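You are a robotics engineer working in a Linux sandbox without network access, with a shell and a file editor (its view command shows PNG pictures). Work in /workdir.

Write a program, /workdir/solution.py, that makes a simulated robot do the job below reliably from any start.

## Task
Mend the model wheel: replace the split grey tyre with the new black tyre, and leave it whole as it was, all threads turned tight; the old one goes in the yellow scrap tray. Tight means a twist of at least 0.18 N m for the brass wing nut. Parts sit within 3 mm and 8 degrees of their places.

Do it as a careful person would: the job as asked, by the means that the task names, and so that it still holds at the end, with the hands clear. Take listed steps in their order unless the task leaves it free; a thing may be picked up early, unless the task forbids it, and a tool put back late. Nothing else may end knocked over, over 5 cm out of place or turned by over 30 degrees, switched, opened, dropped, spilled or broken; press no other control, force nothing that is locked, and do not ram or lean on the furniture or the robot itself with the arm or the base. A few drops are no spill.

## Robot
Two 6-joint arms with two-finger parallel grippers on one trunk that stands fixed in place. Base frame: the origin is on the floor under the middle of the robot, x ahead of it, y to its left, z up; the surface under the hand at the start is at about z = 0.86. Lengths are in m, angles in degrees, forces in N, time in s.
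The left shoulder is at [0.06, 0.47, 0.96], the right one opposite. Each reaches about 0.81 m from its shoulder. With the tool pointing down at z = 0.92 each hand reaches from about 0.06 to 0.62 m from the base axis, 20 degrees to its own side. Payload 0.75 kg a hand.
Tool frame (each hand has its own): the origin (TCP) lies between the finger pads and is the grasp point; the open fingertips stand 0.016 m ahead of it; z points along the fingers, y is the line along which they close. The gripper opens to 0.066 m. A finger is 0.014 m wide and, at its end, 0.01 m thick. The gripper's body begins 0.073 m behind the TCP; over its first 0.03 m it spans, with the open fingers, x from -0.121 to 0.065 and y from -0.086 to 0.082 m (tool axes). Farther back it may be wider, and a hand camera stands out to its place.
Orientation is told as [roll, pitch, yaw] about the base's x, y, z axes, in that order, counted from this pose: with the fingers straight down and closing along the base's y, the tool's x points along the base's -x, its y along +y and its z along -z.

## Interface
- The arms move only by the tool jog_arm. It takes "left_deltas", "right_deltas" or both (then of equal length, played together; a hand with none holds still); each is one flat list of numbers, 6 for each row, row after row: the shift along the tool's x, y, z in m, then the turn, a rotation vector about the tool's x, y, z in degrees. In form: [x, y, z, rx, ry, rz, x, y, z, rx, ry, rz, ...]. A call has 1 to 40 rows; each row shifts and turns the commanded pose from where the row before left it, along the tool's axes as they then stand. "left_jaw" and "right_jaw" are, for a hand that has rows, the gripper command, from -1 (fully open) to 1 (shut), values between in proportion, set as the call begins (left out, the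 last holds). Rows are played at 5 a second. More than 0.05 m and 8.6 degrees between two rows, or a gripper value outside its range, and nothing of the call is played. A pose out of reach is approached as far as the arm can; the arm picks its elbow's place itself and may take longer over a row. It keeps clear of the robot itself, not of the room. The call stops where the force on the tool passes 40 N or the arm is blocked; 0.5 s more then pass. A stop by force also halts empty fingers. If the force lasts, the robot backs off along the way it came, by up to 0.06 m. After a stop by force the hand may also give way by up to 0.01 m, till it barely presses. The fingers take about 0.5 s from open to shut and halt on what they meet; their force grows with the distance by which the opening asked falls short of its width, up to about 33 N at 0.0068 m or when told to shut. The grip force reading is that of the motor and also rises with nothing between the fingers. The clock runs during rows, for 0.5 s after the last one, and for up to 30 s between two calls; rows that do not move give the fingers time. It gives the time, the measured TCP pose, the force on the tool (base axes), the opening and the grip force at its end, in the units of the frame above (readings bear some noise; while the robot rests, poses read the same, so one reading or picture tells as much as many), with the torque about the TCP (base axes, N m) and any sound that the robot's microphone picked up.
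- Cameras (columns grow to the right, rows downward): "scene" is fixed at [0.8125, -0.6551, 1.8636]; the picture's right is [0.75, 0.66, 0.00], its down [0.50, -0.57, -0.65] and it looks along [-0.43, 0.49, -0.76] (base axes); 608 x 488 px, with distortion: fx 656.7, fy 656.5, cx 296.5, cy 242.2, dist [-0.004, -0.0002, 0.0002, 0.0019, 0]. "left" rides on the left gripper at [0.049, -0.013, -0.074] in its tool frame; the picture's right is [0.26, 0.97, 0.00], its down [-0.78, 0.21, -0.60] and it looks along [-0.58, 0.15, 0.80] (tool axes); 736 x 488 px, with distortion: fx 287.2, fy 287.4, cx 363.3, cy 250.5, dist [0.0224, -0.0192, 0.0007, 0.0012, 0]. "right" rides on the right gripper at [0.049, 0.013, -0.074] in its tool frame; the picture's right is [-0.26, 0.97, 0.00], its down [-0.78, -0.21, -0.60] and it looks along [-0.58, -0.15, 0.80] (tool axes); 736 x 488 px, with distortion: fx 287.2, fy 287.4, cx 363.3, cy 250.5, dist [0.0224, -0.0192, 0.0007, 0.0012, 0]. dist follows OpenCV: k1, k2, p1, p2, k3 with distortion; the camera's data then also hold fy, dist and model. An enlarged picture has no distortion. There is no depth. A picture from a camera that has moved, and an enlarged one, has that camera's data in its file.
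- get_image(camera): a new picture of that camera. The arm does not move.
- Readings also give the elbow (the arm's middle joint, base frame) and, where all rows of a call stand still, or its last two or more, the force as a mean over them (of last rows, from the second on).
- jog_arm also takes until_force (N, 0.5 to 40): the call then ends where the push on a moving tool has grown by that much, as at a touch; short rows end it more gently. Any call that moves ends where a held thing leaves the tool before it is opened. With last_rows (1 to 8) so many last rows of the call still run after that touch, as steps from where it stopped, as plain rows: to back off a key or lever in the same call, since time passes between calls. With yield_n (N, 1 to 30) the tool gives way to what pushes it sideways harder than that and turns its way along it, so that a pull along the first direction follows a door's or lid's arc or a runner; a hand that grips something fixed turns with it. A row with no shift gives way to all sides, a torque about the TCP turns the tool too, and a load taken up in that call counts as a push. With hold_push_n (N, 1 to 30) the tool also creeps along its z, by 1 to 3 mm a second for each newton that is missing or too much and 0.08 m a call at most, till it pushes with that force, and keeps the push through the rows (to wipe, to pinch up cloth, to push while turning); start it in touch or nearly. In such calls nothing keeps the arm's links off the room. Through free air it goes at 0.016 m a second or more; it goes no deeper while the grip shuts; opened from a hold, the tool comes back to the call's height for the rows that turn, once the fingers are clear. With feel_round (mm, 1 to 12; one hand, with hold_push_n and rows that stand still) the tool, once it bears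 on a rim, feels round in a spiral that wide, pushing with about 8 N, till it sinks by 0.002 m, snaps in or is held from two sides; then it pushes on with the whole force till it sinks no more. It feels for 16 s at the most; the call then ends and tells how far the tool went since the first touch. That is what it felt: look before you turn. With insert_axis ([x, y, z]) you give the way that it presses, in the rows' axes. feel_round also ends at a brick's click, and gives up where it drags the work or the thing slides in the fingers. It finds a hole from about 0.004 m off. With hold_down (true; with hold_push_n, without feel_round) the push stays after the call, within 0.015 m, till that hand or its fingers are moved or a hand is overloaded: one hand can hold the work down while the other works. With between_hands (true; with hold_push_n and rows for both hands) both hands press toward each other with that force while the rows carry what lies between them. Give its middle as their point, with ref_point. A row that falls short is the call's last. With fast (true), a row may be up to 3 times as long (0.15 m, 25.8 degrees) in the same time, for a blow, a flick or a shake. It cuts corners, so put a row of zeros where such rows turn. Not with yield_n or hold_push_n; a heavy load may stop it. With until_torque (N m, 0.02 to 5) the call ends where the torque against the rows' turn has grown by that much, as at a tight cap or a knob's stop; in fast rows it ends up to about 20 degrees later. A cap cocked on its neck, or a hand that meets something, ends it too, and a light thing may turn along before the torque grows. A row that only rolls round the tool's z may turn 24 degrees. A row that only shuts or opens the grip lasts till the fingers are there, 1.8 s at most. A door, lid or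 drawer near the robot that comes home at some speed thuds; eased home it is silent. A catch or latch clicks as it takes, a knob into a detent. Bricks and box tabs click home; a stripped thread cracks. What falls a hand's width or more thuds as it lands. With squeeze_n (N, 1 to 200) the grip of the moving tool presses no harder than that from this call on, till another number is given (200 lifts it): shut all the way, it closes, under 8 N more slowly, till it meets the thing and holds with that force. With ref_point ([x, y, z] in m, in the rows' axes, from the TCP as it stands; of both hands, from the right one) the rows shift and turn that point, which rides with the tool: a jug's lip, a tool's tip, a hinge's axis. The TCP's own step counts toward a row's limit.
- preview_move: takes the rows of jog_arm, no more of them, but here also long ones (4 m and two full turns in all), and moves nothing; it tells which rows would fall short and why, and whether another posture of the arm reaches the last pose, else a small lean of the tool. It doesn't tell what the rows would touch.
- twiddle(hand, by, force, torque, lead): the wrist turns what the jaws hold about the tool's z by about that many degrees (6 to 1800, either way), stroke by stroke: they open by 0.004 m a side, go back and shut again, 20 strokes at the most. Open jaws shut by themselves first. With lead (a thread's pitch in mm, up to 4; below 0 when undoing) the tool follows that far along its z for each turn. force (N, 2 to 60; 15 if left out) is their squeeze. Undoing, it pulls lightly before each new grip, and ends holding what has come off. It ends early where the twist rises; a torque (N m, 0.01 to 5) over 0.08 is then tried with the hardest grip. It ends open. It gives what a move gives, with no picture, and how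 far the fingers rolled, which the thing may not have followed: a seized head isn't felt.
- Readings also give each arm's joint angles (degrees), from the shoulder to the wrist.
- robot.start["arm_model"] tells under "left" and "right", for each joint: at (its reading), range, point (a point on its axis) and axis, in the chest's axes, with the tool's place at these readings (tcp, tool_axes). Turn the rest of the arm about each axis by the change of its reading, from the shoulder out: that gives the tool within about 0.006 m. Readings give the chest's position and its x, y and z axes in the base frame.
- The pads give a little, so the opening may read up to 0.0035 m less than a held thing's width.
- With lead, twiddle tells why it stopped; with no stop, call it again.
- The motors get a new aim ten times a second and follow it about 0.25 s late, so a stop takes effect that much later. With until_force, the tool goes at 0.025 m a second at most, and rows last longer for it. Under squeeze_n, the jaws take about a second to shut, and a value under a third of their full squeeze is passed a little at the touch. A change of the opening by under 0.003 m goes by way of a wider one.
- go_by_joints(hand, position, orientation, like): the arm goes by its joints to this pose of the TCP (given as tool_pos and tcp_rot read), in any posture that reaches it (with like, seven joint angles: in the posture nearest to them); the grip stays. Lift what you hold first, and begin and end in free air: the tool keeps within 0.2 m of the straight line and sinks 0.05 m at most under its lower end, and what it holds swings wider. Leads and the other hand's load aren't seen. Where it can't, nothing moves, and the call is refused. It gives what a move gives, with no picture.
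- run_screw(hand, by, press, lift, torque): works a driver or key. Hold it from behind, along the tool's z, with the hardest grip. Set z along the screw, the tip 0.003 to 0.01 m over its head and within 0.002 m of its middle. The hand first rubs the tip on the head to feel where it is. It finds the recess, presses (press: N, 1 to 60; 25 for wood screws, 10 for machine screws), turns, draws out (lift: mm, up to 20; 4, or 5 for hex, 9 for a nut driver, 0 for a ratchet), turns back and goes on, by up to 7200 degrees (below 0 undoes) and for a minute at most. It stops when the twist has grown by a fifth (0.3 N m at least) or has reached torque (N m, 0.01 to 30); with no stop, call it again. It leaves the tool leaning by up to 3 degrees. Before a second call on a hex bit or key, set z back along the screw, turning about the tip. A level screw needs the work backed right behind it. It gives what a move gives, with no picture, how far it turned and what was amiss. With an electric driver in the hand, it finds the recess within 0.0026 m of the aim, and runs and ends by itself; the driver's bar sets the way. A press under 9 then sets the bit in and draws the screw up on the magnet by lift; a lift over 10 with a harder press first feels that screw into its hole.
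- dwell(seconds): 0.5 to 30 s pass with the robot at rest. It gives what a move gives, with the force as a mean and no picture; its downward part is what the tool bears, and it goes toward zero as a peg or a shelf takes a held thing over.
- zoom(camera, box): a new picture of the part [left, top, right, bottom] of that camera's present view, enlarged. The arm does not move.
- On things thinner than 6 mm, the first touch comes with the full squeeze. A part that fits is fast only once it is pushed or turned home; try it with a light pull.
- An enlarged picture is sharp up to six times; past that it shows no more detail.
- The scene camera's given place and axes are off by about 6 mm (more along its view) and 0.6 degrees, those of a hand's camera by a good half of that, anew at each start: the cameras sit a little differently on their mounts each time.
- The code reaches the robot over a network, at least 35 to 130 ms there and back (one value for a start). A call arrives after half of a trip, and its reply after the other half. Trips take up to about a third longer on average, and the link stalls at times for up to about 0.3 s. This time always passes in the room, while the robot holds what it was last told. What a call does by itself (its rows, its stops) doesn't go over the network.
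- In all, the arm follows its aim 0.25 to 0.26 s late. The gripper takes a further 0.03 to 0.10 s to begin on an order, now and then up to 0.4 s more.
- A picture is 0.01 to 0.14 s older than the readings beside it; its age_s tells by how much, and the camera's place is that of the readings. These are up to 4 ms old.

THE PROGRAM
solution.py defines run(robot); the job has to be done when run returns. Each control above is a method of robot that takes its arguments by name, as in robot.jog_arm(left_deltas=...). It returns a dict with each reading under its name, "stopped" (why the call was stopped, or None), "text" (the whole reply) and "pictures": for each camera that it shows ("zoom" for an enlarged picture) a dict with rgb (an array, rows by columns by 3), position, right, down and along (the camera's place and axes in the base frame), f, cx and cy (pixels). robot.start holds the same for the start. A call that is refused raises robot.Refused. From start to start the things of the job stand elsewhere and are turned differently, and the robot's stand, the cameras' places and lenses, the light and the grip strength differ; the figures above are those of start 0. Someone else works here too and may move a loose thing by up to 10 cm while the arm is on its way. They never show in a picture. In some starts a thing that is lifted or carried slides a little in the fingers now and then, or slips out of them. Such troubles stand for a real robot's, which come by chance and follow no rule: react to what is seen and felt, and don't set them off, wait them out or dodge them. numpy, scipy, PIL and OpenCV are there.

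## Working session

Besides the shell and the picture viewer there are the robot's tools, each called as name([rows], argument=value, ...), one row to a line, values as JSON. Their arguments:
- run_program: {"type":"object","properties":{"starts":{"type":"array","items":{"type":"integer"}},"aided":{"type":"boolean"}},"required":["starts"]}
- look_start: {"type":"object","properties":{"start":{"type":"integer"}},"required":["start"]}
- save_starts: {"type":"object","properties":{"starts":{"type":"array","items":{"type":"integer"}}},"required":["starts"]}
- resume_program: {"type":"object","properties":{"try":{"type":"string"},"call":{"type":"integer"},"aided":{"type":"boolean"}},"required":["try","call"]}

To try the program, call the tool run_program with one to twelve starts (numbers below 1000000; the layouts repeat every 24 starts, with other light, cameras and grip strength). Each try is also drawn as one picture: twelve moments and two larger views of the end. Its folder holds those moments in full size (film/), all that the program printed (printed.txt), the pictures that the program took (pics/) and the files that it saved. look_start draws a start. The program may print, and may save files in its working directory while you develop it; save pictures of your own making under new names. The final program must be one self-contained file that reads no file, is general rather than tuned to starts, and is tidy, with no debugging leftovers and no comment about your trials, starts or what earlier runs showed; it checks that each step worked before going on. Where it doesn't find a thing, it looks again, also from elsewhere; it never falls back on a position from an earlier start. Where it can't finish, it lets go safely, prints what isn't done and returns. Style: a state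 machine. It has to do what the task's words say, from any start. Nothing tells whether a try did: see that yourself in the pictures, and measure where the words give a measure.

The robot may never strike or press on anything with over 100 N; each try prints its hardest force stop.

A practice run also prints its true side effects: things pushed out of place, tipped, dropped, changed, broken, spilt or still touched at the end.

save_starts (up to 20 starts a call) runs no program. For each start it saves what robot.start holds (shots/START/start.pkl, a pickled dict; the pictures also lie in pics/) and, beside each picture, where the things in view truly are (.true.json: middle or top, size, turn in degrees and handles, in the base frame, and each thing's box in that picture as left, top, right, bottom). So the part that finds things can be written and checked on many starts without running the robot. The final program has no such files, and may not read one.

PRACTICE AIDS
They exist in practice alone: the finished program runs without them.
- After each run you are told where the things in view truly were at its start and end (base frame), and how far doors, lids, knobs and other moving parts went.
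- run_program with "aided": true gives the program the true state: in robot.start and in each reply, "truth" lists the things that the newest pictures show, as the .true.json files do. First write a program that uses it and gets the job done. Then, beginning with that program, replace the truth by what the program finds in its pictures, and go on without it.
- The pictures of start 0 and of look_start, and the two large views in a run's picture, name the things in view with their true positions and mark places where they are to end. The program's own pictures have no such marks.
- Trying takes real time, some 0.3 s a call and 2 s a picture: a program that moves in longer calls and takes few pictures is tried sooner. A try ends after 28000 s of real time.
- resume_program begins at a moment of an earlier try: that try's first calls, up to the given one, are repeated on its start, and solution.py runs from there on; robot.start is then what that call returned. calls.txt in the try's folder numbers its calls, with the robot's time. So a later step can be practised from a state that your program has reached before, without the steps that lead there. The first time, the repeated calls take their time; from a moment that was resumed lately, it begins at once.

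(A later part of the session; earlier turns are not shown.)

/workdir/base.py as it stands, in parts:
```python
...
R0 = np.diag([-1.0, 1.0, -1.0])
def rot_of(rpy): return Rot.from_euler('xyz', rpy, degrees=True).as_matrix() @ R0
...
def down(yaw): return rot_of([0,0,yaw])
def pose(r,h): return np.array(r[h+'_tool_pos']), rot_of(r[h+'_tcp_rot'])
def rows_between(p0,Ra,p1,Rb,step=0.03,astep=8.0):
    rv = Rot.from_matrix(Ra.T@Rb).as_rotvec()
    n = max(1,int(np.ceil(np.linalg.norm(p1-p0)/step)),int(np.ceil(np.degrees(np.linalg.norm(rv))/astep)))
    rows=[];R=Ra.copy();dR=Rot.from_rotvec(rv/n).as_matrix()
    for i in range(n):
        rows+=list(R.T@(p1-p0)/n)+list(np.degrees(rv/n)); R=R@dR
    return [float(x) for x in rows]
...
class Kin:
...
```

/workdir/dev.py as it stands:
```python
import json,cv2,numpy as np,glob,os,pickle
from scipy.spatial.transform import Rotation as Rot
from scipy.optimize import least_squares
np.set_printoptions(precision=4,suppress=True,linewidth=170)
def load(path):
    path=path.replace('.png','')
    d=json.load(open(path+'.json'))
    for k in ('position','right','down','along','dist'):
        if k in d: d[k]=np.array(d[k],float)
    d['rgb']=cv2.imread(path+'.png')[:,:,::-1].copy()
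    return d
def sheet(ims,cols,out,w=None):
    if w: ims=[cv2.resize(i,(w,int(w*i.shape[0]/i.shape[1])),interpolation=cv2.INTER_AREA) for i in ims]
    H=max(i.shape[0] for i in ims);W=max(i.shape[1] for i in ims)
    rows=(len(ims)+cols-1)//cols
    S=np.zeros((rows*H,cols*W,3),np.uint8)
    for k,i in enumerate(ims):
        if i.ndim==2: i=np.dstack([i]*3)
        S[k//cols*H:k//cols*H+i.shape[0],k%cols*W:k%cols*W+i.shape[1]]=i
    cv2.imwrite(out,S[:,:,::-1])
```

```bash
cd /workdir; cat >> t2.py <<'EOF'
    if run=='004_start4':
        for k in list(range(0,81,1)): print(log[2+k]['tag'][0], np.round(E[k],2), np.round(TT[k],2), log[2+k]['r']['right_joint angles'])
EOF
python3 t2.py | sed -n '20,100p' | awk 'NR%2==1 || (NR>27 && NR<55)' | cut -c1-150
```

```text
0 [ 0.25 -1.75  1.11 -0.11 -0.63 -0.09] [-0.65 -0.68 -2.19 -0.28 -1.77  0.01] [49.7, 38.0, 0.0, 50.2, 0.1, 93.2, 49.7]
0 [ 0.2  -1.46  0.67 -0.02 -0.27 -0.15] [-0.16 -0.42 -2.33 -0.09 -2.04  0.04] [50.2, 37.7, 0.0, 50.6, 0.1, 92.8, 49.7]
0 [ 0.25 -1.44  0.85 -0.09 -0.54 -0.05] [ 0.31 -0.01 -1.18  0.09 -1.13 -0.03] [50.4, 37.7, 0.0, 50.4, 0.1, 93.1, 49.6]
0 [-0.05 -1.43  0.88 -0.02 -0.52  0.01] [-0.26 -1.08 -2.52 -0.1  -1.84  0.02] [50.4, 37.7, 0.0, 50.4, 0.1, 93.0, 49.6]
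0 [-0.21 -1.47  1.05 -0.04 -0.93 -0.01] [-0.12  1.5   1.69 -0.13  0.75 -0.02] [50.3, 37.6, 0.0, 50.3, 0.1, 93.4, 49.6]
0 [-0.24 -1.3   1.1  -0.09 -0.92  0.01] [ 0.17  0.67  1.04 -0.    0.6   0.  ] [50.1, 37.6, 0.0, 50.0, 0.1, 93.5, 49.6]
0 [-0.23 -1.37  1.32 -0.09 -1.07  0.07] [ 0.42  0.28  0.15  0.15 -0.    0.02] [49.8, 37.6, 0.0, 50.0, 0.1, 93.5, 49.5]
0 [-0.17 -1.45  1.48 -0.09 -1.16  0.08] [-0.04  0.21  0.35 -0.07  0.22  0.02] [49.5, 37.6, 0.0, 50.0, 0.1, 93.5, 49.5]
0 [-0.17 -1.33  1.3  -0.16 -1.02  0.03] [ 0.26 -0.73 -1.44  0.05 -1.03  0.01] [49.3, 37.6, 0.0, 50.0, 0.1, 93.5, 49.6]
0 [-0.21 -1.37  1.41 -0.16 -1.09 -0.01] [-0.09  0.34  0.35 -0.11  0.15 -0.03] [48.8, 37.6, 0.0, 50.0, 0.2, 93.5, 49.6]
0 [ 0.04 -1.37  1.43 -0.16 -1.11 -0.01] [ 0.23 -0.24 -0.86  0.07 -0.7   0.01] [48.8, 37.5, 0.0, 50.0, 0.2, 93.5, 49.6]
0 [ 0.01 -1.29  0.77 -0.15 -0.39 -0.09] [-0.04 -1.42 -2.82  0.04 -1.97 -0.03] [49.1, 37.5, 0.0, 50.5, 0.1, 92.9, 49.7]
0 [-0.   -1.13  0.08 -0.08  0.06 -0.15] [ 0.25 -0.91 -2.68  0.13 -2.11 -0.  ] [49.4, 37.5, 0.0, 51.0, 0.1, 92.6, 49.7]
0 [ 0.15 -1.21  0.26 -0.11 -0.32 -0.05] [-0.01  0.85  0.74 -0.06  0.15  0.01] [49.5, 37.4, 0.0, 51.0, 0.1, 92.9, 49.6]
1 [ 0.14 -0.86  0.53 -0.09 -0.42 -0.06] [ 0.28 -0.18 -1.01  0.   -0.81 -0.04] [49.5, 37.4, 0.0, 50.9, 0.1, 92.8, 49.6]
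1 [ 0.15 -0.43  0.46 -0.16 -0.32 -0.05] [-0.1   0.44  1.4  -0.11  1.07 -0.01] [49.5, 37.4, 0.0, 50.8, 0.2, 92.9, 49.6]
1 [ 0.14 -0.08  0.48 -0.14 -0.18 -0.06] [ 0.1  -0.85 -1.   -0.03 -0.42  0.  ] [49.5, 37.4, 0.0, 50.9, 0.2, 92.7, 49.6]
1 [ 0.11  0.02  0.45 -0.14 -0.06 -0.09] [-0.39 -0.28  0.05 -0.12  0.21 -0.01] [49.5, 37.4, 0.0, 51.0, 0.2, 92.5, 49.7]
1 [ 0.09  0.19  0.04 -0.17  0.08 -0.11] [ 0.15 -0.94 -1.22  0.11 -0.58 -0.01] [49.5, 37.4, 0.0, 51.5, 0.2, 92.3, 49.7]
1 [ 0.06  0.05 -0.08 -0.1   0.07 -0.13] [ 0.01  0.6   1.57  0.    1.16 -0.03] [49.6, 37.4, 0.0, 51.5, 0.2, 92.4, 49.7]
1 [ 0.05 -0.15 -0.04 -0.12 -0.1  -0.15] [0.15 0.6  1.34 0.07 0.92 0.01] [49.6, 37.4, 0.0, 51.5, 0.2, 92.5, 49.7]
1 [ 0.05 -0.37  0.57 -0.1  -0.54 -0.15] [ 0.04  0.42  1.88  0.08  1.57 -0.  ] [49.6, 37.5, 0.0, 50.9, 0.2, 93.0, 49.7]
1 [ 0.05 -0.5   0.48 -0.11 -0.49 -0.15] [-0.1   0.14  0.58  0.02  0.54 -0.02] [49.6, 37.5, 0.0, 50.9, 0.2, 93.0, 49.7]
1 [ 0.07 -0.69  0.46 -0.16 -0.26 -0.13] [ 0.03 -0.2  -0.8  -0.02 -0.62 -0.01] [49.6, 37.5, 0.0, 50.9, 0.2, 92.8, 49.7]
1 [ 0.07 -0.86  0.44 -0.16 -0.25 -0.13] [-0.04  0.64  0.46 -0.09  0.05  0.  ] [49.6, 37.5, 0.0, 50.9, 0.2, 92.8, 49.7]
1 [ 0.06 -1.02  0.41 -0.16 -0.24 -0.14] [ 0.03  0.71  0.65 -0.04  0.15  0.  ] [49.6, 37.5, 0.0, 50.9, 0.2, 92.8, 49.7]
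1 [ 0.04 -1.24  0.49 -0.11 -0.52 -0.16] [ 0.28  1.54  1.64  0.02  0.68 -0.02] [49.6, 37.5, 0.0, 50.8, 0.2, 93.0, 49.7]
1 [ 0.03 -1.38  0.45 -0.08 -0.24 -0.17] [-0.28 -0.09 -1.58 -0.17 -1.48  0.01] [49.6, 37.4, 0.0, 50.8, 0.2, 92.7, 49.7]
1 [ 0.04 -1.5   0.35 -0.15 -0.13 -0.06] [ 0.44  1.4   0.37  0.15 -0.46 -0.01] [49.6, 37.4, 0.0, 50.8, 0.2, 92.7, 49.7]
1 [ 0.04 -1.64  0.34 -0.15 -0.17 -0.06] [ 0.42 -0.21 -2.2   0.11 -2.03 -0.06] [49.6, 37.4, 0.0, 50.8, 0.2, 92.7, 49.7]
1 [ 0.04 -1.74  0.22 -0.15 -0.14 -0.06] [ 0.14  1.05 -0.15  0.02 -0.85  0.01] [49.6, 37.4, 0.0, 50.8, 0.2, 92.8, 49.7]
1 [ 0.01 -1.66  0.46 -0.1  -0.27 -0.09] [-0.    0.41 -1.07 -0.03 -1.28  0.01] [49.6, 36.8, 0.0, 50.7, 0.2, 92.8, 49.7]
1 [ 0.02 -1.95  0.79 -0.18 -0.74 -0.09] [ 0.43  1.65  0.87  0.13 -0.14 -0.02] [49.6, 36.8, 0.0, 50.3, 0.2, 93.4, 49.7]
1 [ 0.03 -1.8   0.9  -0.18 -0.83 -0.08] [ 0.22  0.04 -1.67  0.11 -1.65  0.03] [49.6, 36.8, 0.0, 50.3, 0.2, 93.3, 49.7]
1 [ 0.03 -1.64  0.87 -0.16 -0.49 -0.07] [ 0.17 -1.04 -2.85  0.03 -2.22 -0.  ] [49.6, 36.7, 0.0, 50.4, 0.2, 92.9, 49.7]
1 [ 0.02 -1.25  0.14 -0.16  0.04 -0.09] [-0.29 -1.04 -2.92 -0.17 -2.26 -0.04] [49.6, 36.5, 0.0, 51.1, 0.2, 92.4, 49.7]
1 [ 0.02 -1.04  0.16 -0.1  -0.22 -0.08] [ 0.09  1.11  0.81 -0.03  0.11 -0.  ] [49.6, 36.5, 0.0, 51.1, 0.2, 92.7, 49.7]
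1 [ 0.04 -0.89  0.25 -0.17 -0.19 -0.06] [-0.05 -0.4  -1.5  -0.06 -1.19  0.02] [49.6, 36.5, 0.0, 51.1, 0.2, 92.6, 49.7]
1 [ 0.04 -0.6  -0.12 -0.15  0.22 -0.17] [-0.08 -1.06 -2.2  -0.11 -1.52 -0.02] [49.6, 36.5, 0.0, 51.3, 0.2, 92.4, 49.7]
1 [ 0.06 -0.48 -0.02 -0.17  0.05 -0.05] [-0.14  0.46  0.22 -0.01 -0.11 -0.01] [49.6, 36.5, 0.0, 51.4, 0.2, 92.4, 49.7]
1 [ 0.06 -0.3  -0.   -0.16  0.04 -0.05] [-0.37 -0.79 -1.41 -0.09 -0.93  0.04] [49.6, 36.5, 0.0, 51.4, 0.2, 92.4, 49.7]
2 [ 0.05 -0.25  0.41 -0.19 -0.21 -0.06] [-0.31  0.83  1.97 -0.06  1.42 -0.02] [49.6, 36.5, 0.0, 51.4, 0.2, 92.7, 49.7]
2 [ 0.06 -0.25  0.6  -0.31 -0.03 -0.14] [ 0.26 -0.71 -0.47  0.1  -0.15  0.03] [49.6, 36.5, 0.0, 52.2, 0.3, 92.6, 49.7]
2 [ 0.07 -0.24  0.54 -0.29 -0.12 -0.12] [-0.02 -0.97 -1.24  0.03 -0.68  0.02] [49.6, 36.5, 0.0, 52.8, 0.3, 92.6, 49.7]
2 [ 0.06 -0.21 -0.07 -0.24 -0.25 -0.13] [ 0.04  0.82  1.84  0.07  1.36 -0.04] [49.6, 36.5, 0.0, 52.7, 0.3, 92.9, 49.7]
2 [ 0.05 -0.35  0.65 -0.26 -0.7  -0.15] [-0.05  0.09  0.95  0.01  0.93 -0.06] [49.6, 36.5, 0.0, 51.8, 0.3, 93.1, 49.7]
2 [ 0.04 -0.31  0.25 -0.25 -0.69 -0.16] [ 0.3   1.08  2.13  0.08  1.57 -0.02] [49.6, 36.5, 0.0, 51.6, 0.3, 93.1, 49.7]
2 [ 0.04 -0.36 -0.04 -0.19 -0.15 -0.07] [-0.    1.05  1.93  0.03  1.25 -0.03] [49.6, 36.6, 0.0, 51.4, 0.2, 92.7, 49.7]
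2 [ 0.02 -0.34 -0.22 -0.17 -0.21 -0.09] [ 0.4  -0.07  0.03  0.11  0.16 -0.02] [49.6, 36.6, 0.0, 51.0, 0.2, 92.7, 49.7]
2 [ 0.02 -0.35 -0.08 -0.2  -0.34 -0.09] [ 0.36  1.16  2.05  0.07  1.44 -0.02] [49.6, 36.6, 0.0, 50.4, 0.2, 92.8, 49.7]
2 [ 0.02 -0.41  0.3  -0.09 -0.4  -0.08] [ 0.13  0.76  1.86 -0.04  1.41  0.01] [49.6, 36.6, 0.0, 49.1, 0.1, 92.9, 49.7]
2 [-0.   -0.4   0.63 -0.08 -0.09 -0.1 ] [ 0.17 -0.8  -1.41  0.01 -0.9  -0.02] [49.6, 36.6, 0.0, 49.2, 0.2, 92.6, 49.7]
2 [ 0.03 -0.38  0.29 -0.14  0.03 -0.07] [-0.05 -1.12 -1.68  0.01 -0.99  0.  ] [49.6, 36.6, 0.0, 50.1, 0.2, 92.4, 49.7]
2 [ 0.05 -0.38  0.33 -0.18 -0.08 -0.06] [-0.16 -1.53 -2.01  0.01 -1.06 -0.03] [49.6, 36.6, 0.0, 50.5, 0.2, 92.5, 49.7]
2 [ 0.03 -0.37  0.79 -0.22 -0.48 -0.08] [-0.25 -0.46 -0.08 -0.08  0.23 -0.02] [49.6, 36.6, 0.0, 50.5, 0.2, 93.0, 49.7]
```

```bash
cd /workdir; cat > t3.py <<'EOF'
from dev import *
from base import *
def proj(pic,C,Rc,P):
    d=(P-C)@Rc; return np.c_[pic['cx']+pic['f']*d[:,0]/d[:,2],pic['cy']+pic['f']*d[:,1]/d[:,2]]
def feats(pic):
    im=pic['rgb'].astype(float); out=[]
    red=(im[...,0]>1.8*im[...,1])&(im[...,0]>60)
    blue=(im[...,2]>1.35*im[...,0])&(im[...,2]>30)
    for m0,score in((red,im[...,2]/(im[...,0]+5)>0.62),(blue,im[...,0]/(im[...,2]+5)>0.8)):
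        m0=m0&~score
        n,l,s,c=cv2.connectedComponentsWithStats((~m0).astype(np.uint8),connectivity=4)
        o=[]
        for i in range(1,n):
            if 30<s[i,4]<1500 and s[i,4]>0.6*s[i,2]*s[i,3] and 0.7<s[i,2]/s[i,3]<1.4: o.append(c[i])
        out.append(np.array(o))
    return out
def pnp(pic,W):
    B,S=feats(pic)
    C0=pic['position'];R0=np.c_[pic['right'],pic['down'],pic['along']]
    a=np.radians(np.arange(12)*30); PB=np.c_[W[0]+0.0172*np.cos(a),W[1]+0.0172*np.sin(a),0*a+0.9268]
    PS=np.array([[W[0]+i*.027,W[1]+j*.027,0.8665] for i in(-1,1) for j in(-1,1)])
    ub=proj(pic,C0,R0,PB); r=least_squares(lambda x:np.linalg.norm(B[:,None]-ub[None]-x,axis=2).min(1),np.median(B,0)-ub.mean(0),loss='soft_l1')
    best=min(((np.linalg.norm(B[:,None]-ub[None]-np.array([dx,dy]),axis=2).min(1).clip(0,8).sum(),dx,dy) for dx in range(-140,140,4) for dy in range(-140,140,4)))
    sh=np.array(best[1:])
    ib=np.linalg.norm(B[:,None]-ub[None]-sh,axis=2).argmin(1); us=proj(pic,C0,R0,PS)+sh
    D=np.linalg.norm(S[:,None]-us[None],axis=2); ok=D.min(1)<45
    P=np.vstack([PB[ib],PS[D.argmin(1)][ok]]);U=np.vstack([B,S[ok]])
    f=lambda x:(proj(pic,C0+x[:3],Rot.from_rotvec(x[3:]).as_matrix()@R0,P)-U).ravel()
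    r=least_squares(f,np.zeros(6),loss='soft_l1',f_scale=0.5,x_scale=[1,1,1,10,10,10])
    return r.x,len(B),ok.sum(),np.sqrt(np.mean(r.fun**2))
if __name__=='__main__':
  for run,W in [('004_start4',(0.4,-0.07)),('004_start9',(0.4,0.03))]:
    h,am,st,log=pickle.load(open(f'runs/{run}/log.pkl','rb'))
    for e in log:
        if 'pic' not in e: continue
        pic=e['pic']; x,nb,ns,rms=pnp(pic,W); p,R=pose(e['r'],h)
        dp=pic['position']+x[:3]+Rot.from_rotvec(x[3:]).apply(p-pic['position'])-p
        print(e['tag'],'tcp err',(dp*1000).round(1),'rot',np.degrees(x[3:]).round(2),nb,ns,round(rms,2),e['r'][h+'_joint angles'])
EOF
python3 t3.py
```

```text
a tcp err [-5.3 -4.3  2.2] rot [3.06 2.76 1.19] 10 1 0.17 [49.5, 38.2, 0.0, 49.8, 0.1, 93.4, 49.8]
(0, 1.0) tcp err [-5.1 -4.3  2.4] rot [3.   2.87 1.18] 10 1 0.19 [50.4, 37.7, 0.0, 50.4, 0.1, 93.1, 49.6]
(0, 0.0) tcp err [-5.2 -4.3  2. ] rot [3.03 2.78 1.22] 10 1 0.18 [49.8, 37.6, 0.0, 50.0, 0.1, 93.5, 49.5]
(0, -1.0) tcp err [-5.4 -4.   1.8] rot [2.97 2.67 1.2 ] 10 1 0.16 [48.8, 37.6, 0.0, 50.0, 0.2, 93.5, 49.6]
(0, 0.0) tcp err [-5.3 -3.9  1.8] rot [3.03 2.82 1.16] 10 1 0.19 [49.5, 37.4, 0.0, 51.0, 0.1, 92.9, 49.6]
(1, 1.5) tcp err [-5.5 -4.1  2. ] rot [3.03 2.75 1.15] 10 1 0.18 [49.5, 37.4, 0.0, 51.5, 0.2, 92.3, 49.7]
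(1, 0.0) tcp err [-5.2 -4.2  1.7] rot [3.   2.77 1.19] 10 1 0.17 [49.6, 37.5, 0.0, 50.8, 0.2, 93.0, 49.7]
(1, -1.5) tcp err [-5.4 -4.3  1.7] rot [2.98 2.76 1.21] 10 1 0.18 [49.6, 36.8, 0.0, 50.3, 0.2, 93.4, 49.7]
(1, 0.0) tcp err [-5.3 -4.2  1.8] rot [2.99 2.77 1.19] 10 1 0.17 [49.6, 36.5, 0.0, 51.4, 0.2, 92.4, 49.7]
(2, 2.0) tcp err [-5.5 -3.9  2. ] rot [3.01 2.82 1.14] 10 1 0.21 [49.6, 36.5, 0.0, 52.8, 0.3, 92.6, 49.7]
(2, 0.0) tcp err [-5.2 -4.   2. ] rot [2.97 2.79 1.14] 10 1 0.18 [49.6, 36.6, 0.0, 51.4, 0.2, 92.7, 49.7]
(2, -2.0) tcp err [-5.3 -4.3  1.4] rot [2.92 2.72 1.28] 10 1 0.15 [49.6, 36.6, 0.0, 49.1, 0.1, 92.9, 49.7]
(2, 0.0) tcp err [-5.3 -4.1  1.9] rot [2.97 2.7  1.28] 10 1 0.15 [49.6, 36.6, 0.0, 50.5, 0.2, 93.0, 49.7]
(3, 3.0) tcp err [-4.9 -4.2  2.3] rot [3.12 2.68 1.19] 10 1 0.15 [49.6, 36.6, 0.0, 51.0, 3.0, 92.6, 49.7]
(3, 0.0) tcp err [-5.3 -4.2  1.7] rot [2.98 2.75 1.23] 10 1 0.17 [49.6, 36.6, 0.0, 50.7, 0.2, 92.9, 49.7]
(3, -3.0) tcp err [-5.6 -4.3  1.1] rot [2.87 2.81 1.24] 10 1 0.18 [49.6, 36.7, 0.0, 50.7, -2.4, 92.7, 49.6]
(3, 0.0) tcp err [-5.2 -4.4  1.7] rot [3.01 2.75 1.23] 10 1 0.15 [49.6, 36.7, 0.0, 50.8, 0.0, 92.7, 49.7]
(4, 3.0) tcp err [-5.2 -4.2  1.8] rot [2.99 2.87 1.21] 10 1 0.2 [49.6, 36.7, 0.0, 51.0, 0.3, 95.5, 49.7]
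(4, 0.0) tcp err [-5.3 -4.   1.7] rot [2.98 2.77 1.2 ] 10 1 0.16 [49.6, 36.7, 0.0, 50.9, 0.2, 93.2, 49.7]
(4, -3.0) tcp err [-5.2 -4.3  1.6] rot [2.96 2.61 1.22] 10 1 0.12 [49.6, 36.7, 0.0, 50.8, 0.2, 90.1, 49.7]
(4, 0.0) tcp err [-5.3 -4.2  1.9] rot [2.95 2.79 1.16] 10 1 0.18 [49.6, 36.6, 0.0, 51.4, 0.3, 92.3, 49.7]
(5, 3.0) tcp err [-5.5 -4.   1.7] rot [3.02 2.8  1.2 ] 10 1 0.18 [49.6, 36.7, 0.0, 51.0, 0.2, 92.6, 52.3]
(5, 0.0) tcp err [-5.5 -4.2  1.9] rot [2.99 2.76 1.22] 10 1 0.19 [49.6, 36.7, 0.0, 51.0, 0.1, 92.7, 49.8]
(5, -3.0) tcp err [-5.2 -4.2  1.8] rot [2.97 2.74 1.21] 10 1 0.18 [49.6, 36.7, 0.0, 51.2, 0.3, 92.5, 46.6]
(5, 0.0) tcp err [-5.3 -4.   1.9] rot [2.98 2.75 1.19] 10 1 0.17 [49.6, 36.7, 0.0, 51.1, 0.2, 92.6, 49.7]
a tcp err [8.9 7.5 2.1] rot [-0.28  4.79  0.95] 8 2 0.15 [53.4, 38.2, 0.0, 47.6, 0.1, 95.6, 53.7]
(0, 1.0) tcp err [9.  7.8 1.6] rot [-0.3   4.84  0.96] 10 2 0.23 [54.3, 37.9, 0.0, 48.2, 0.2, 95.2, 53.6]
(0, 0.0) tcp err [8.9 7.5 1.3] rot [-0.25  4.85  0.88] 10 2 0.2 [53.6, 37.7, 0.0, 48.3, 0.3, 95.3, 53.3]
(0, -1.0) tcp err [8.3 7.1 1.3] rot [-0.38  4.83  0.86] 8 2 0.15 [52.8, 37.6, 0.0, 48.2, 0.1, 95.5, 53.5]
(0, 0.0) tcp err [9.1 7.5 1.5] rot [-0.29  4.76  0.94] 8 2 0.16 [53.3, 37.5, 0.0, 47.6, 0.1, 95.8, 53.5]
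(1, 1.5) tcp err [9.  7.6 1.7] rot [-0.26  4.8   1.  ] 9 2 0.2 [53.6, 37.8, 0.0, 48.3, -0.1, 95.1, 53.6]
(1, 0.0) tcp err [8.9 7.7 1.6] rot [-0.3   4.79  0.94] 10 2 0.2 [53.6, 37.8, 0.0, 47.9, 0.1, 95.5, 53.6]
(1, -1.5) tcp err [ 8.9  7.7 -0.1] rot [-0.11  4.96  0.87] 10 2 0.17 [53.6, 36.7, 0.0, 47.8, 0.1, 95.5, 53.6]
(1, 0.0) tcp err [9.  7.4 1.3] rot [-0.25  4.78  0.88] 10 2 0.17 [53.6, 36.5, 0.0, 48.3, 0.0, 95.4, 53.6]
(2, 2.0) tcp err [8.9 7.2 1.7] rot [-0.23  4.8   1.02] 8 2 0.19 [53.6, 36.7, 0.0, 49.9, 0.1, 95.3, 53.6]
(2, 0.0) tcp err [8.7 7.7 1.6] rot [-0.26  4.87  0.88] 10 2 0.17 [53.6, 36.9, 0.0, 47.8, 0.0, 95.7, 53.6]
(2, -2.0) tcp err [8.9 7.8 0.8] rot [-0.28  4.82  0.78] 10 2 0.14 [53.5, 37.0, 0.0, 46.0, 0.1, 95.7, 53.6]
(2, 0.0) tcp err [9.  7.3 1.4] rot [-0.33  4.75  0.88] 10 2 0.16 [53.5, 37.0, 0.0, 47.8, 0.0, 95.6, 53.6]
(3, 3.0) tcp err [9.2 7.8 2. ] rot [-0.34  4.84  0.79] 10 2 0.2 [53.5, 37.0, 0.0, 48.2, 3.0, 95.3, 53.4]
(3, 0.0) tcp err [9.2 7.4 1.6] rot [-0.29  4.82  0.89] 10 2 0.17 [53.5, 37.0, 0.0, 48.2, 0.4, 95.2, 53.4]
(3, -3.0) tcp err [8.6 7.5 1.3] rot [-0.19  4.73  1.05] 8 2 0.13 [53.5, 37.0, 0.0, 48.2, -2.6, 95.5, 53.4]
(3, 0.0) tcp err [8.9 7.5 1.4] rot [-0.26  4.8   0.93] 9 2 0.15 [53.5, 37.0, 0.0, 48.3, -0.2, 95.1, 53.6]
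(4, 3.0) tcp err [8.8 7.1 2. ] rot [-0.17  4.82  0.96] 7 2 0.15 [53.5, 36.9, 0.0, 48.5, 0.1, 97.8, 53.6]
(4, 0.0) tcp err [8.8 7.5 1.5] rot [-0.3   4.77  0.92] 10 2 0.18 [53.5, 36.9, 0.0, 48.2, 0.2, 95.4, 53.6]
(4, -3.0) tcp err [8.9 7.9 1. ] rot [-0.34  4.78  0.94] 10 2 0.16 [53.5, 36.9, 0.0, 48.4, 0.1, 92.2, 53.6]
(4, 0.0) tcp err [9.  7.4 1.7] rot [-0.27  4.75  0.95] 8 2 0.14 [53.5, 36.9, 0.0, 48.4, 0.1, 95.4, 53.6]
(5, 3.0) tcp err [8.8 8.  1.3] rot [-0.29  4.77  0.91] 9 2 0.16 [53.5, 36.9, 0.0, 48.1, 0.1, 95.3, 56.0]
(5, 0.0) tcp err [9.  7.5 1.5] rot [-0.29  4.8   0.93] 10 2 0.19 [53.5, 36.9, 0.0, 48.3, 0.1, 95.2, 53.7]
(5, -3.0) tcp err [8.7 7.  1.4] rot [-0.28  4.79  0.92] 10 2 0.19 [53.5, 36.9, 0.0, 48.3, 0.2, 95.2, 50.7]
(5, 0.0) tcp err [8.9 7.3 1.5] rot [-0.28  4.81  0.93] 10 2 0.18 [53.5, 36.8, 0.0, 48.6, 0.2, 95.0, 53.1]
```

```bash
cd /workdir; cat > body.py <<'EOF'
def project(pic,P):
    d=np.array(P)-pic['position']; z=d@pic['along']
    return pic['cx']+pic['f']*(d@pic['right'])/z, pic['cy']+pic['f']*(d@pic['down'])/z
def run(robot):
    r=robot.start
    T={t['name']:t for t in r['truth']}
    W=np.array(T['red bead ring']['centre'])
    h='right' if W[1]<0 else 'left'
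    K=Kin(r,h); log=[]
    p,R=pose(r,h)
    cam=r['pictures'][h]; cp=R.T@(cam['position']-p); cR=R.T@np.c_[cam['right'],cam['down'],cam['along']]
    def go(p1,R1,tag,pic=False,**kw):
        nonlocal p,R,r
        r=robot.jog_arm(**{h+'_deltas':rows_between(p,R,p1,R1)},**kw)
        p,R=p1,R1
        e={'tag':tag,'pc':p,'Rc':R,'r':{k:v for k,v in r.items() if k not in('pictures','truth','text')}}
        if r['stopped']: print(tag,r['text'])
        if pic:
            d=cR.T@(R.T@(W-[0,0,0.02]-p)-cp); u,v=363+287*d[0]/d[2],250+287*d[1]/d[2]
            v=max(v,100)
            z=robot.zoom(camera=h,box=[int(u-120),int(v-100),int(u+120),int(v+100)]); e['pic']=z['pictures']['zoom']
        log.append(e)
    go(np.array([W[0]-0.03,W[1]*0.5+p[1]*0.5,1.02]),down(0),'a')
    go(np.array([W[0],W[1],0.98]),down(0),'a',True)
    s=1 if h=='right' else -1
    for yaw in [45,90,135,180,90,0,-45,-90,0]:
        go(np.array([W[0],W[1],0.98]),down(s*yaw),('yaw',s*yaw),True)
    for d in [(-0.04,0,0),(0,-0.04*s,0),(-0.03,-0.03*s,0.04),(-0.06,-0.06*s,0.0),(0,0,-0.012)]:
        go(np.array([W[0],W[1],0.98])+d,down(0),('pos',d),True)
    for rp in [(0,-20,0),(20*s,0,0),(0,10,0)]:
        go(np.array([W[0]-0.01,W[1]-0.01*s,0.98]),rot_of(rp),('tilt',rp),True)
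    pickle.dump((h,robot.start['arm_model'],{k:v for k,v in robot.start.items() if k!='pictures'},log),open('log.pkl','wb'))
EOF
cat base.py body.py > solution.py
```

```text
(no output)
```

run_program(starts=[4,9], aided=true)

```text
start 4: the program ran to its end; ended at 33 s after 37 calls; force stops 0; side effects: none; picture: runs/005_start4/film.png
truly, at the start (base frame, m): new black tyre middle [0.332, -0.074, 0.872], turned 77.0 degrees; red bead ring middle [0.4, -0.07, 0.922], turned -90.0 degrees; brass wing nut middle [0.4, -0.07, 0.935], turned -90.0 degrees; split grey tyre middle [0.4, -0.07, 0.906], turned -90.0 degrees; yellow scrap tray top [0.403, 0.079, 0.864], turned -65.0 degrees; yellow scrap tray middle [0.403, 0.079, 0.872], turned -65.0 degrees; failed grey print with shifted layers middle [0.556, -0.169, 0.867], turned 164.0 degrees; right catch of the spare battery middle [0.596, -0.05, 0.919], slid to -0.0 (shut 0.0, open 0.003); battery charger plug middle [0.65, 0.148, 0.96], turned 0.0 degrees; battery charger cord middle [0.625, 0.09, 0.874]; spare drill battery middle [0.63, -0.05, 0.918], turned 0.0 degrees; battery charger middle [0.63, -0.07, 0.884], turned 0.0 degrees
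truly, at the end (base frame, m): new black tyre middle [0.332, -0.074, 0.872], turned 77.0 degrees; red bead ring middle [0.4, -0.07, 0.922], turned -90.0 degrees; brass wing nut middle [0.4, -0.07, 0.935], turned -90.0 degrees; split grey tyre middle [0.4, -0.07, 0.906], turned -90.0 degrees; yellow scrap tray top [0.403, 0.079, 0.864], turned -65.0 degrees; silver wheel rim middle [0.4, -0.07, 0.912], turned -90.0 degrees; yellow scrap tray middle [0.403, 0.079, 0.872], turned -65.0 degrees; right catch of the spare battery middle [0.596, -0.05, 0.919], slid to -0.0 (shut 0.0, open 0.003); failed grey print with shifted layers middle [0.556, -0.169, 0.867], turned 164.0 degrees; spare drill battery middle [0.63, -0.05, 0.918], turned 0.0 degrees; battery charger middle [0.63, -0.07, 0.884], turned 0.0 degrees; battery charger cord middle [0.625, 0.09, 0.874]; battery charger plug middle [0.65, 0.148, 0.96], turned 0.0 degrees; wooden backing block middle [0.65, -0.29, 0.879], turned 94.0 degrees; failed green print with shifted layers middle [0.765, -0.008, 0.864], turned 90.0 degrees; failed purple print with shifted layers middle [0.776, 0.038, 0.866], turned 127.0 degrees
truly, parts that move: right catch of the spare battery slides from 0 (shut) to 3 (open) mm: -0 at the start, -0 to -0 on the way, -0 at the end

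start 9: the program ran to its end; ended at 34 s after 37 calls; force stops 0; side effects: none; picture: runs/005_start9/film.png
truly, at the start (base frame, m): new black tyre middle [0.459, -0.179, 0.872], turned -6.0 degrees; red bead ring middle [0.4, 0.03, 0.922], turned -90.0 degrees; brass wing nut middle [0.4, 0.03, 0.935], turned -90.0 degrees; split grey tyre middle [0.4, 0.03, 0.906], turned -90.0 degrees; yellow scrap tray top [0.398, 0.171, 0.864], turned -76.0 degrees; yellow scrap tray middle [0.398, 0.171, 0.872], turned -76.0 degrees; failed grey print with shifted layers middle [0.556, -0.069, 0.867], turned 164.0 degrees; right catch of the spare battery middle [0.596, 0.05, 0.919], slid to -0.0 (shut 0.0, open 0.003); spare drill battery middle [0.63, 0.05, 0.918], turned 0.0 degrees; battery charger plug middle [0.65, 0.248, 0.96], turned 0.0 degrees; battery charger cord middle [0.625, 0.19, 0.874]; battery charger middle [0.63, 0.03, 0.884], turned 0.0 degrees
truly, at the end (base frame, m): new black tyre middle [0.459, -0.179, 0.872], turned -6.0 degrees; red bead ring middle [0.4, 0.03, 0.922], turned -90.0 degrees; brass wing nut middle [0.4, 0.03, 0.935], turned -90.0 degrees; split grey tyre middle [0.4, 0.03, 0.906], turned -90.0 degrees; yellow scrap tray top [0.398, 0.171, 0.864], turned -76.0 degrees; silver wheel rim middle [0.4, 0.03, 0.912], turned -90.0 degrees; yellow scrap tray middle [0.398, 0.171, 0.872], turned -76.0 degrees; right catch of the spare battery middle [0.596, 0.05, 0.919], slid to -0.0 (shut 0.0, open 0.003); failed grey print with shifted layers middle [0.556, -0.069, 0.867], turned 164.0 degrees; spare drill battery middle [0.63, 0.05, 0.918], turned 0.0 degrees; battery charger middle [0.63, 0.03, 0.884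], turned 0.0 degrees; battery charger cord middle [0.625, 0.19, 0.874]; battery charger plug middle [0.65, 0.248, 0.96], turned 0.0 degrees; wooden backing block middle [0.65, -0.19, 0.879], turned 94.0 degrees; failed green print with shifted layers middle [0.765, 0.092, 0.864], turned 90.0 degrees; failed purple print with shifted layers middle [0.776, 0.138, 0.866], turned 127.0 degrees
truly, parts that move: right catch of the spare battery slides from 0 (shut) to 3 (open) mm: -0 at the start, -0 to -0 on the way, -0 at the end
```

```bash
cd /workdir; cat > t4.py <<'EOF'
from t3 import *
for run,W in [('005_start4',(0.4,-0.07)),('005_start9',(0.4,0.03))]:
    h,am,st,log=pickle.load(open(f'runs/{run}/log.pkl','rb'))
    for e in log:
        if 'pic' not in e: continue
        try:
            pic=e['pic']; x,nb,ns,rms=pnp(pic,W); p,R=pose(e['r'],h)
        except Exception as ex: print(e['tag'],ex); continue
        dp=pic['position']+x[:3]+Rot.from_rotvec(x[3:]).apply(p-pic['position'])-p
        print(e['tag'],'tcp err',(dp*1000).round(1),'rot',np.degrees(x[3:]).round(2),nb,ns,round(rms,2),e['r'][h+'_joint angles'],((p-e['pc'])*1000).round(1))
EOF
python3 t4.py
```

```text
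a tcp err [-5.4 -4.   1.8] rot [2.75 2.68 1.24] 10 2 6.36 [49.7, 36.0, 0.0, 51.7, 0.0, 92.7, 49.6] [-1.9 -1.4  0. ]
('yaw', 45) tcp err [-0.8 -5.2  1.4] rot [2.52 2.45 1.21] 10 2 0.24 [49.7, 36.4, 0.0, 51.1, 0.4, 92.6, 4.8] [-0.9  1.4 -0.3]
('yaw', 90) tcp err [ 3.1 -2.5  1.5] rot [2.26 1.85 1.2 ] 11 2 0.2 [49.6, 36.4, 0.0, 51.0, 0.3, 92.7, -40.5] [-0.6  1.  -0.1]
('yaw', 135) tcp err [4.1 2.1 1.5] rot [2.56 1.41 1.17] 10 1 0.19 [49.6, 36.4, 0.0, 51.1, 0.3, 92.5, -85.4] [ 0.   1.2 -0.7]
('yaw', 180) tcp err [1.3 6.1 2. ] rot [3.15 1.14 1.19] 10 2 0.24 [49.6, 36.5, 0.0, 50.9, 0.2, 92.4, -130.1] [ 0.5  1.6 -0.3]
('yaw', 90) tcp err [ 2.9 -2.4  1.5] rot [2.26 1.84 1.15] 11 2 0.19 [49.6, 36.5, 0.0, 50.9, 0.3, 92.8, -40.9] [-0.1  0.8 -0.4]
('yaw', 0) tcp err [-5.3 -4.1  1.6] rot [2.97 2.78 1.25] 10 1 0.17 [49.6, 36.5, 0.0, 50.9, 0.3, 92.7, 49.3] [ 0.2  0.9 -0.6]
('yaw', -45) tcp err [-7.7 -0.3  2.3] rot [3.46 2.68 1.17] 11 1 0.15 [49.6, 36.5, 0.0, 51.0, 0.3, 92.7, 94.1] [-0.1  0.8 -1.2]
('yaw', -90) tcp err [-7.1  4.   2.2] rot [3.99 1.89 1.21] 11 1 0.21 [49.6, 36.5, 0.0, 51.0, 0.3, 92.5, 139.3] [ 0.1  1.1 -1.2]
('yaw', 0) tcp err [-5.3 -3.9  1.6] rot [2.96 2.74 1.2 ] 10 1 0.18 [49.6, 36.5, 0.0, 51.1, 0.3, 92.5, 49.8] [ 0.   0.9 -1.8]
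('pos', (-0.04, 0, 0)) tcp err [-5.2 -3.8  3.4] rot [2.9  3.17 0.97] 9 1 0.33 [53.2, 30.9, 0.0, 62.3, 0.3, 87.9, 53.0] [-0.5  1.8 -8.7]
('pos', (0, -0.04, 0)) tcp err [-5.4 -2.8  1.8] rot [2.67 2.61 0.89] 8 2 0.23 [46.5, 30.2, 0.0, 63.5, 0.3, 87.4, 46.9] [ 2.1  1.8 -9.7]
('pos', (-0.03, -0.03, 0.04)) tcp err [-4.7 -3.3  2.4] rot [2.64 2.92 1.07] 10 2 0.29 [50.1, 26.9, 0.0, 62.0, 0.3, 92.4, 49.9] [  0.    2.  -13.4]
('pos', (-0.06, -0.06, 0.0)) tcp err [-5.5 -1.3  4.4] rot [2.21 3.14 0.34] 4 2 0.31 [50.4, 17.8, 0.0, 82.3, 0.3, 80.6, 50.3] [ 0.7  0.5 -4.9]
('pos', (0, 0, -0.012)) tcp err [-5.4 -4.   2. ] rot [2.99 2.77 1.1 ] 10 1 0.2 [49.8, 35.7, 0.0, 54.8, 0.3, 89.7, 49.8] [-3.6 -0.1 -1.2]
('tilt', (0, -20, 0)) tcp err [-5.1 -4.9 -1.5] rot [2.08 3.52 0.69] 7 1 0.3 [55.9, 24.7, 0.0, 74.4, -16.8, 71.5, 59.8] [ 1.2  1.6 -9. ]
('tilt', (20, 0, 0)) tcp err [-3.1 -2.6  3.5] rot [2.63 1.82 0.35] 10 2 0.25 [44.2, 22.6, 0.0, 78.0, 15.4, 67.1, 39.7] [ 1.4 -0.1 -9.8]
('tilt', (0, 10, 0)) tcp err [-5.  -3.6  3.3] rot [3.28 2.69 1.17] 10 2 0.18 [46.8, 38.7, 0.0, 47.5, 7.9, 100.7, 47.7] [-0.4 -0.3  0.4]
a tcp err [8.  9.  0.6] rot [-0.42  4.49  0.41] 12 2 0.16 [52.0, 48.2, 0.0, 29.5, 0.1, 102.4, 52.1] [ 2.   1.7 -0.3]
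('yaw', -45) tcp err [6.1 2.9 1. ] rot [-0.18  4.35  0.64] 11 1 0.15 [52.2, 48.6, 0.0, 29.2, 0.1, 102.4, 7.8] [ 1.1 -0.5 -3.3]
('yaw', -90) tcp err [0.9 0.6 1.6] rot [-0.09  4.04  0.49] 11 2 0.21 [52.2, 48.9, 0.0, 27.9, 0.2, 103.3, -37.5] [ 0.8 -0.7  0.5]
('yaw', -135) tcp err [-4.7  2.8  2.9] rot [-0.02  3.6   0.63] 11 2 0.7 [52.2, 49.7, 0.0, 28.2, 0.2, 103.0, -82.6] [ 1.2 -0.8 -7.8]
('yaw', -180) tcp err [-7.4  8.4  2.1] rot [-0.44  3.66  0.47] 10 1 0.2 [52.2, 49.6, 0.0, 27.2, 0.0, 103.8, -127.3] [ 1.2 -0.4 -1.4]
('yaw', -90) tcp err [0.7 0.4 1.4] rot [-0.06  4.03  0.4 ] 11 2 0.2 [52.2, 49.6, 0.0, 27.2, 0.0, 103.9, -38.0] [ 1.1 -0.3 -1.7]
('yaw', 0) tcp err [8.5 8.5 4.3] rot [-0.69  4.36  0.21] 10 2 0.15 [52.2, 49.4, 0.0, 28.2, 0.1, 103.1, 52.0] [ 0.7 -0.5 -5.1]
('yaw', 45) tcp err [ 6.2 14.1  0.8] rot [-0.75  4.11  0.26] 11 1 0.09 [52.2, 49.2, 0.0, 27.2, 0.2, 103.8, 97.0] [ 0.5 -0.6  1.2]
('yaw', 90) tcp err [ 0.8 16.4  1.6] rot [-0.9   4.14  0.41] 11 1 0.19 [52.2, 49.3, 0.0, 28.1, 0.0, 103.1, 142.2] [ 1.3 -0.6 -3.6]
('yaw', 0) tcp err [8.8 8.6 0.2] rot [-0.49  4.46  0.5 ] 11 2 0.16 [52.2, 49.2, 0.0, 27.3, 0.3, 103.7, 52.7] [ 0.5 -1.   1.1]
('pos', (-0.04, 0, 0)) tcp err [9.4 8.1 2.8] rot [-0.41  4.88  0.96] 10 2 0.3 [55.8, 40.2, 0.0, 46.1, 0.2, 94.8, 55.7] [ 0.3 -2.2 -9.9]
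('pos', (0, 0.04, 0)) tcp err [8.2 6.2 1.3] rot [-0.25  4.48  1.21] 7 1 0.08 [49.4, 37.7, 0.0, 50.8, 0.2, 92.8, 50.0] [  2.1   0.2 -10.7]
('pos', (-0.03, 0.03, 0.04)) tcp err [9.3 7.  0.3] rot [-0.2   4.73  0.76] 7 2 0.12 [53.0, 35.7, 0.0, 46.8, 0.2, 99.1, 52.9] [ -0.7  -2.  -12.1]
('pos', (-0.06, 0.06, 0.0)) tcp err [7.8 5.6 4. ] rot [0.2  4.75 1.79] 2 1 0.0 [53.6, 24.3, 0.0, 72.5, 0.2, 84.2, 53.8] [-0.4 -0.3 -6. ]
('pos', (0, 0, -0.012)) tcp err [7.4 9.6 0.2] rot [-0.4   4.59  0.71] 10 2 0.16 [52.3, 47.0, 0.0, 33.9, 0.2, 99.3, 52.5] [-0.6  0.1  1.3]
('tilt', (0, -20, 0)) tcp err [ 8.6  8.8 -0.4] rot [-0.28  4.99  2.23] 10 1 0.35 [58.5, 32.1, 0.0, 62.6, -17.1, 76.4, 61.0] [  1.   -1.3 -10.7]
('tilt', (-20, 0, 0)) tcp err [9.9 6.4 2. ] rot [-0.39  4.48  1.04] 9 2 0.12 [47.6, 28.8, 0.0, 67.9, 14.0, 70.0, 44.5] [ 2.  -0.1 -9.4]
('tilt', (0, 10, 0)) tcp err [ 8.3  9.3 -0.5] rot [-0.13  4.48 -0.18] 11 2 0.13 [49.6, 53.9, 0.0, 19.4, 8.6, 113.1, 52.6] [ 0.2 -0.8 -1.7]
```

```bash
cd /workdir; cat > t5.py <<'EOF'
from dev import *
from base import *
ims=[]
for i in range(24):
    d=pickle.load(open(f'shots/{i}/start.pkl','rb'))
    s=''
    for h in ['left','right']:
        p,R=pose(d,h); c=d['pictures'][h]
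        s+=f"{(R.T@(c['position']-p)).round(4)} {(R.T@c['along']).round(2)} f={c['f']} {c['cx']} {c['cy']} {c['rgb'].shape[:2]} {c['dist'][:2]}| "
    if i<12: print(i,s)
    if i<12: ims.append(d['pictures']['right' if i%2 else 'left']['rgb'])
sheet(ims,3,'tmp/a.png',560)
EOF
python3 t5.py
```

```text
0 [ 0.0486 -0.0132 -0.0735] [-0.58  0.15  0.8 ] f=287.2 363.3 250.5 (488, 736) [ 0.0224 -0.0192]| [ 0.0488  0.0128 -0.0744] [-0.58 -0.15  0.8 ] f=287.2 363.3 250.5 (488, 736) [ 0.0224 -0.0192]| 
1 [ 0.0484 -0.0125 -0.0736] [-0.58  0.15  0.8 ] f=287.2 363.3 250.5 (488, 736) [ 0.0224 -0.0192]| [ 0.048   0.0133 -0.0747] [-0.58 -0.15  0.8 ] f=287.2 363.3 250.5 (488, 736) [ 0.0224 -0.0192]| 
2 [ 0.0484 -0.0126 -0.0737] [-0.58  0.15  0.8 ] f=287.2 363.3 250.5 (488, 736) [ 0.0224 -0.0192]| [ 0.0483  0.0127 -0.0743] [-0.58 -0.15  0.8 ] f=287.2 363.3 250.5 (488, 736) [ 0.0224 -0.0192]| 
3 [ 0.0487 -0.0134 -0.0734] [-0.58  0.15  0.8 ] f=287.2 363.3 250.5 (488, 736) [ 0.0224 -0.0192]| [ 0.0494  0.0133 -0.0747] [-0.58 -0.15  0.8 ] f=287.2 363.3 250.5 (488, 736) [ 0.0224 -0.0192]| 
4 [ 0.0483 -0.0129 -0.0737] [-0.58  0.15  0.8 ] f=287.2 363.3 250.5 (488, 736) [ 0.0224 -0.0192]| [ 0.0485  0.0121 -0.074 ] [-0.58 -0.15  0.8 ] f=287.2 363.3 250.5 (488, 736) [ 0.0224 -0.0192]| 
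5 [ 0.0486 -0.0131 -0.0734] [-0.58  0.15  0.8 ] f=287.2 363.3 250.5 (488, 736) [ 0.0224 -0.0192]| [ 0.0492  0.0126 -0.0744] [-0.58 -0.15  0.8 ] f=287.2 363.3 250.5 (488, 736) [ 0.0224 -0.0192]| 
6 [ 0.0483 -0.0131 -0.0735] [-0.58  0.15  0.8 ] f=287.2 363.3 250.5 (488, 736) [ 0.0224 -0.0192]| [ 0.0492  0.0128 -0.0746] [-0.58 -0.15  0.8 ] f=287.2 363.3 250.5 (488, 736) [ 0.0224 -0.0192]| 
7 [ 0.0487 -0.0127 -0.0736] [-0.58  0.15  0.8 ] f=287.2 363.3 250.5 (488, 736) [ 0.0224 -0.0192]| [ 0.0486  0.0134 -0.0746] [-0.58 -0.15  0.8 ] f=287.2 363.3 250.5 (488, 736) [ 0.0224 -0.0192]| 
8 [ 0.0484 -0.0127 -0.0736] [-0.58  0.15  0.8 ] f=287.2 363.3 250.5 (488, 736) [ 0.0224 -0.0192]| [ 0.0482  0.0124 -0.0744] [-0.58 -0.15  0.8 ] f=287.2 363.3 250.5 (488, 736) [ 0.0224 -0.0192]| 
9 [ 0.0501 -0.0136 -0.0728] [-0.58  0.15  0.8 ] f=287.2 363.3 250.5 (488, 736) [ 0.0224 -0.0192]| [ 0.0492  0.0136 -0.0745] [-0.58 -0.15  0.8 ] f=287.2 363.3 250.5 (488, 736) [ 0.0224 -0.0192]| 
10 [ 0.0484 -0.013  -0.0733] [-0.58  0.15  0.8 ] f=287.2 363.3 250.5 (488, 736) [ 0.0224 -0.0192]| [ 0.0488  0.0135 -0.0743] [-0.58 -0.15  0.8 ] f=287.2 363.3 250.5 (488, 736) [ 0.0224 -0.0192]| 
11 [ 0.0485 -0.0127 -0.0737] [-0.58  0.15  0.8 ] f=287.2 363.3 250.5 (488, 736) [ 0.0224 -0.0192]| [ 0.0481  0.0125 -0.0744] [-0.58 -0.15  0.8 ] f=287.2 363.3 250.5 (488, 736) [ 0.0224 -0.0192]| 
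```

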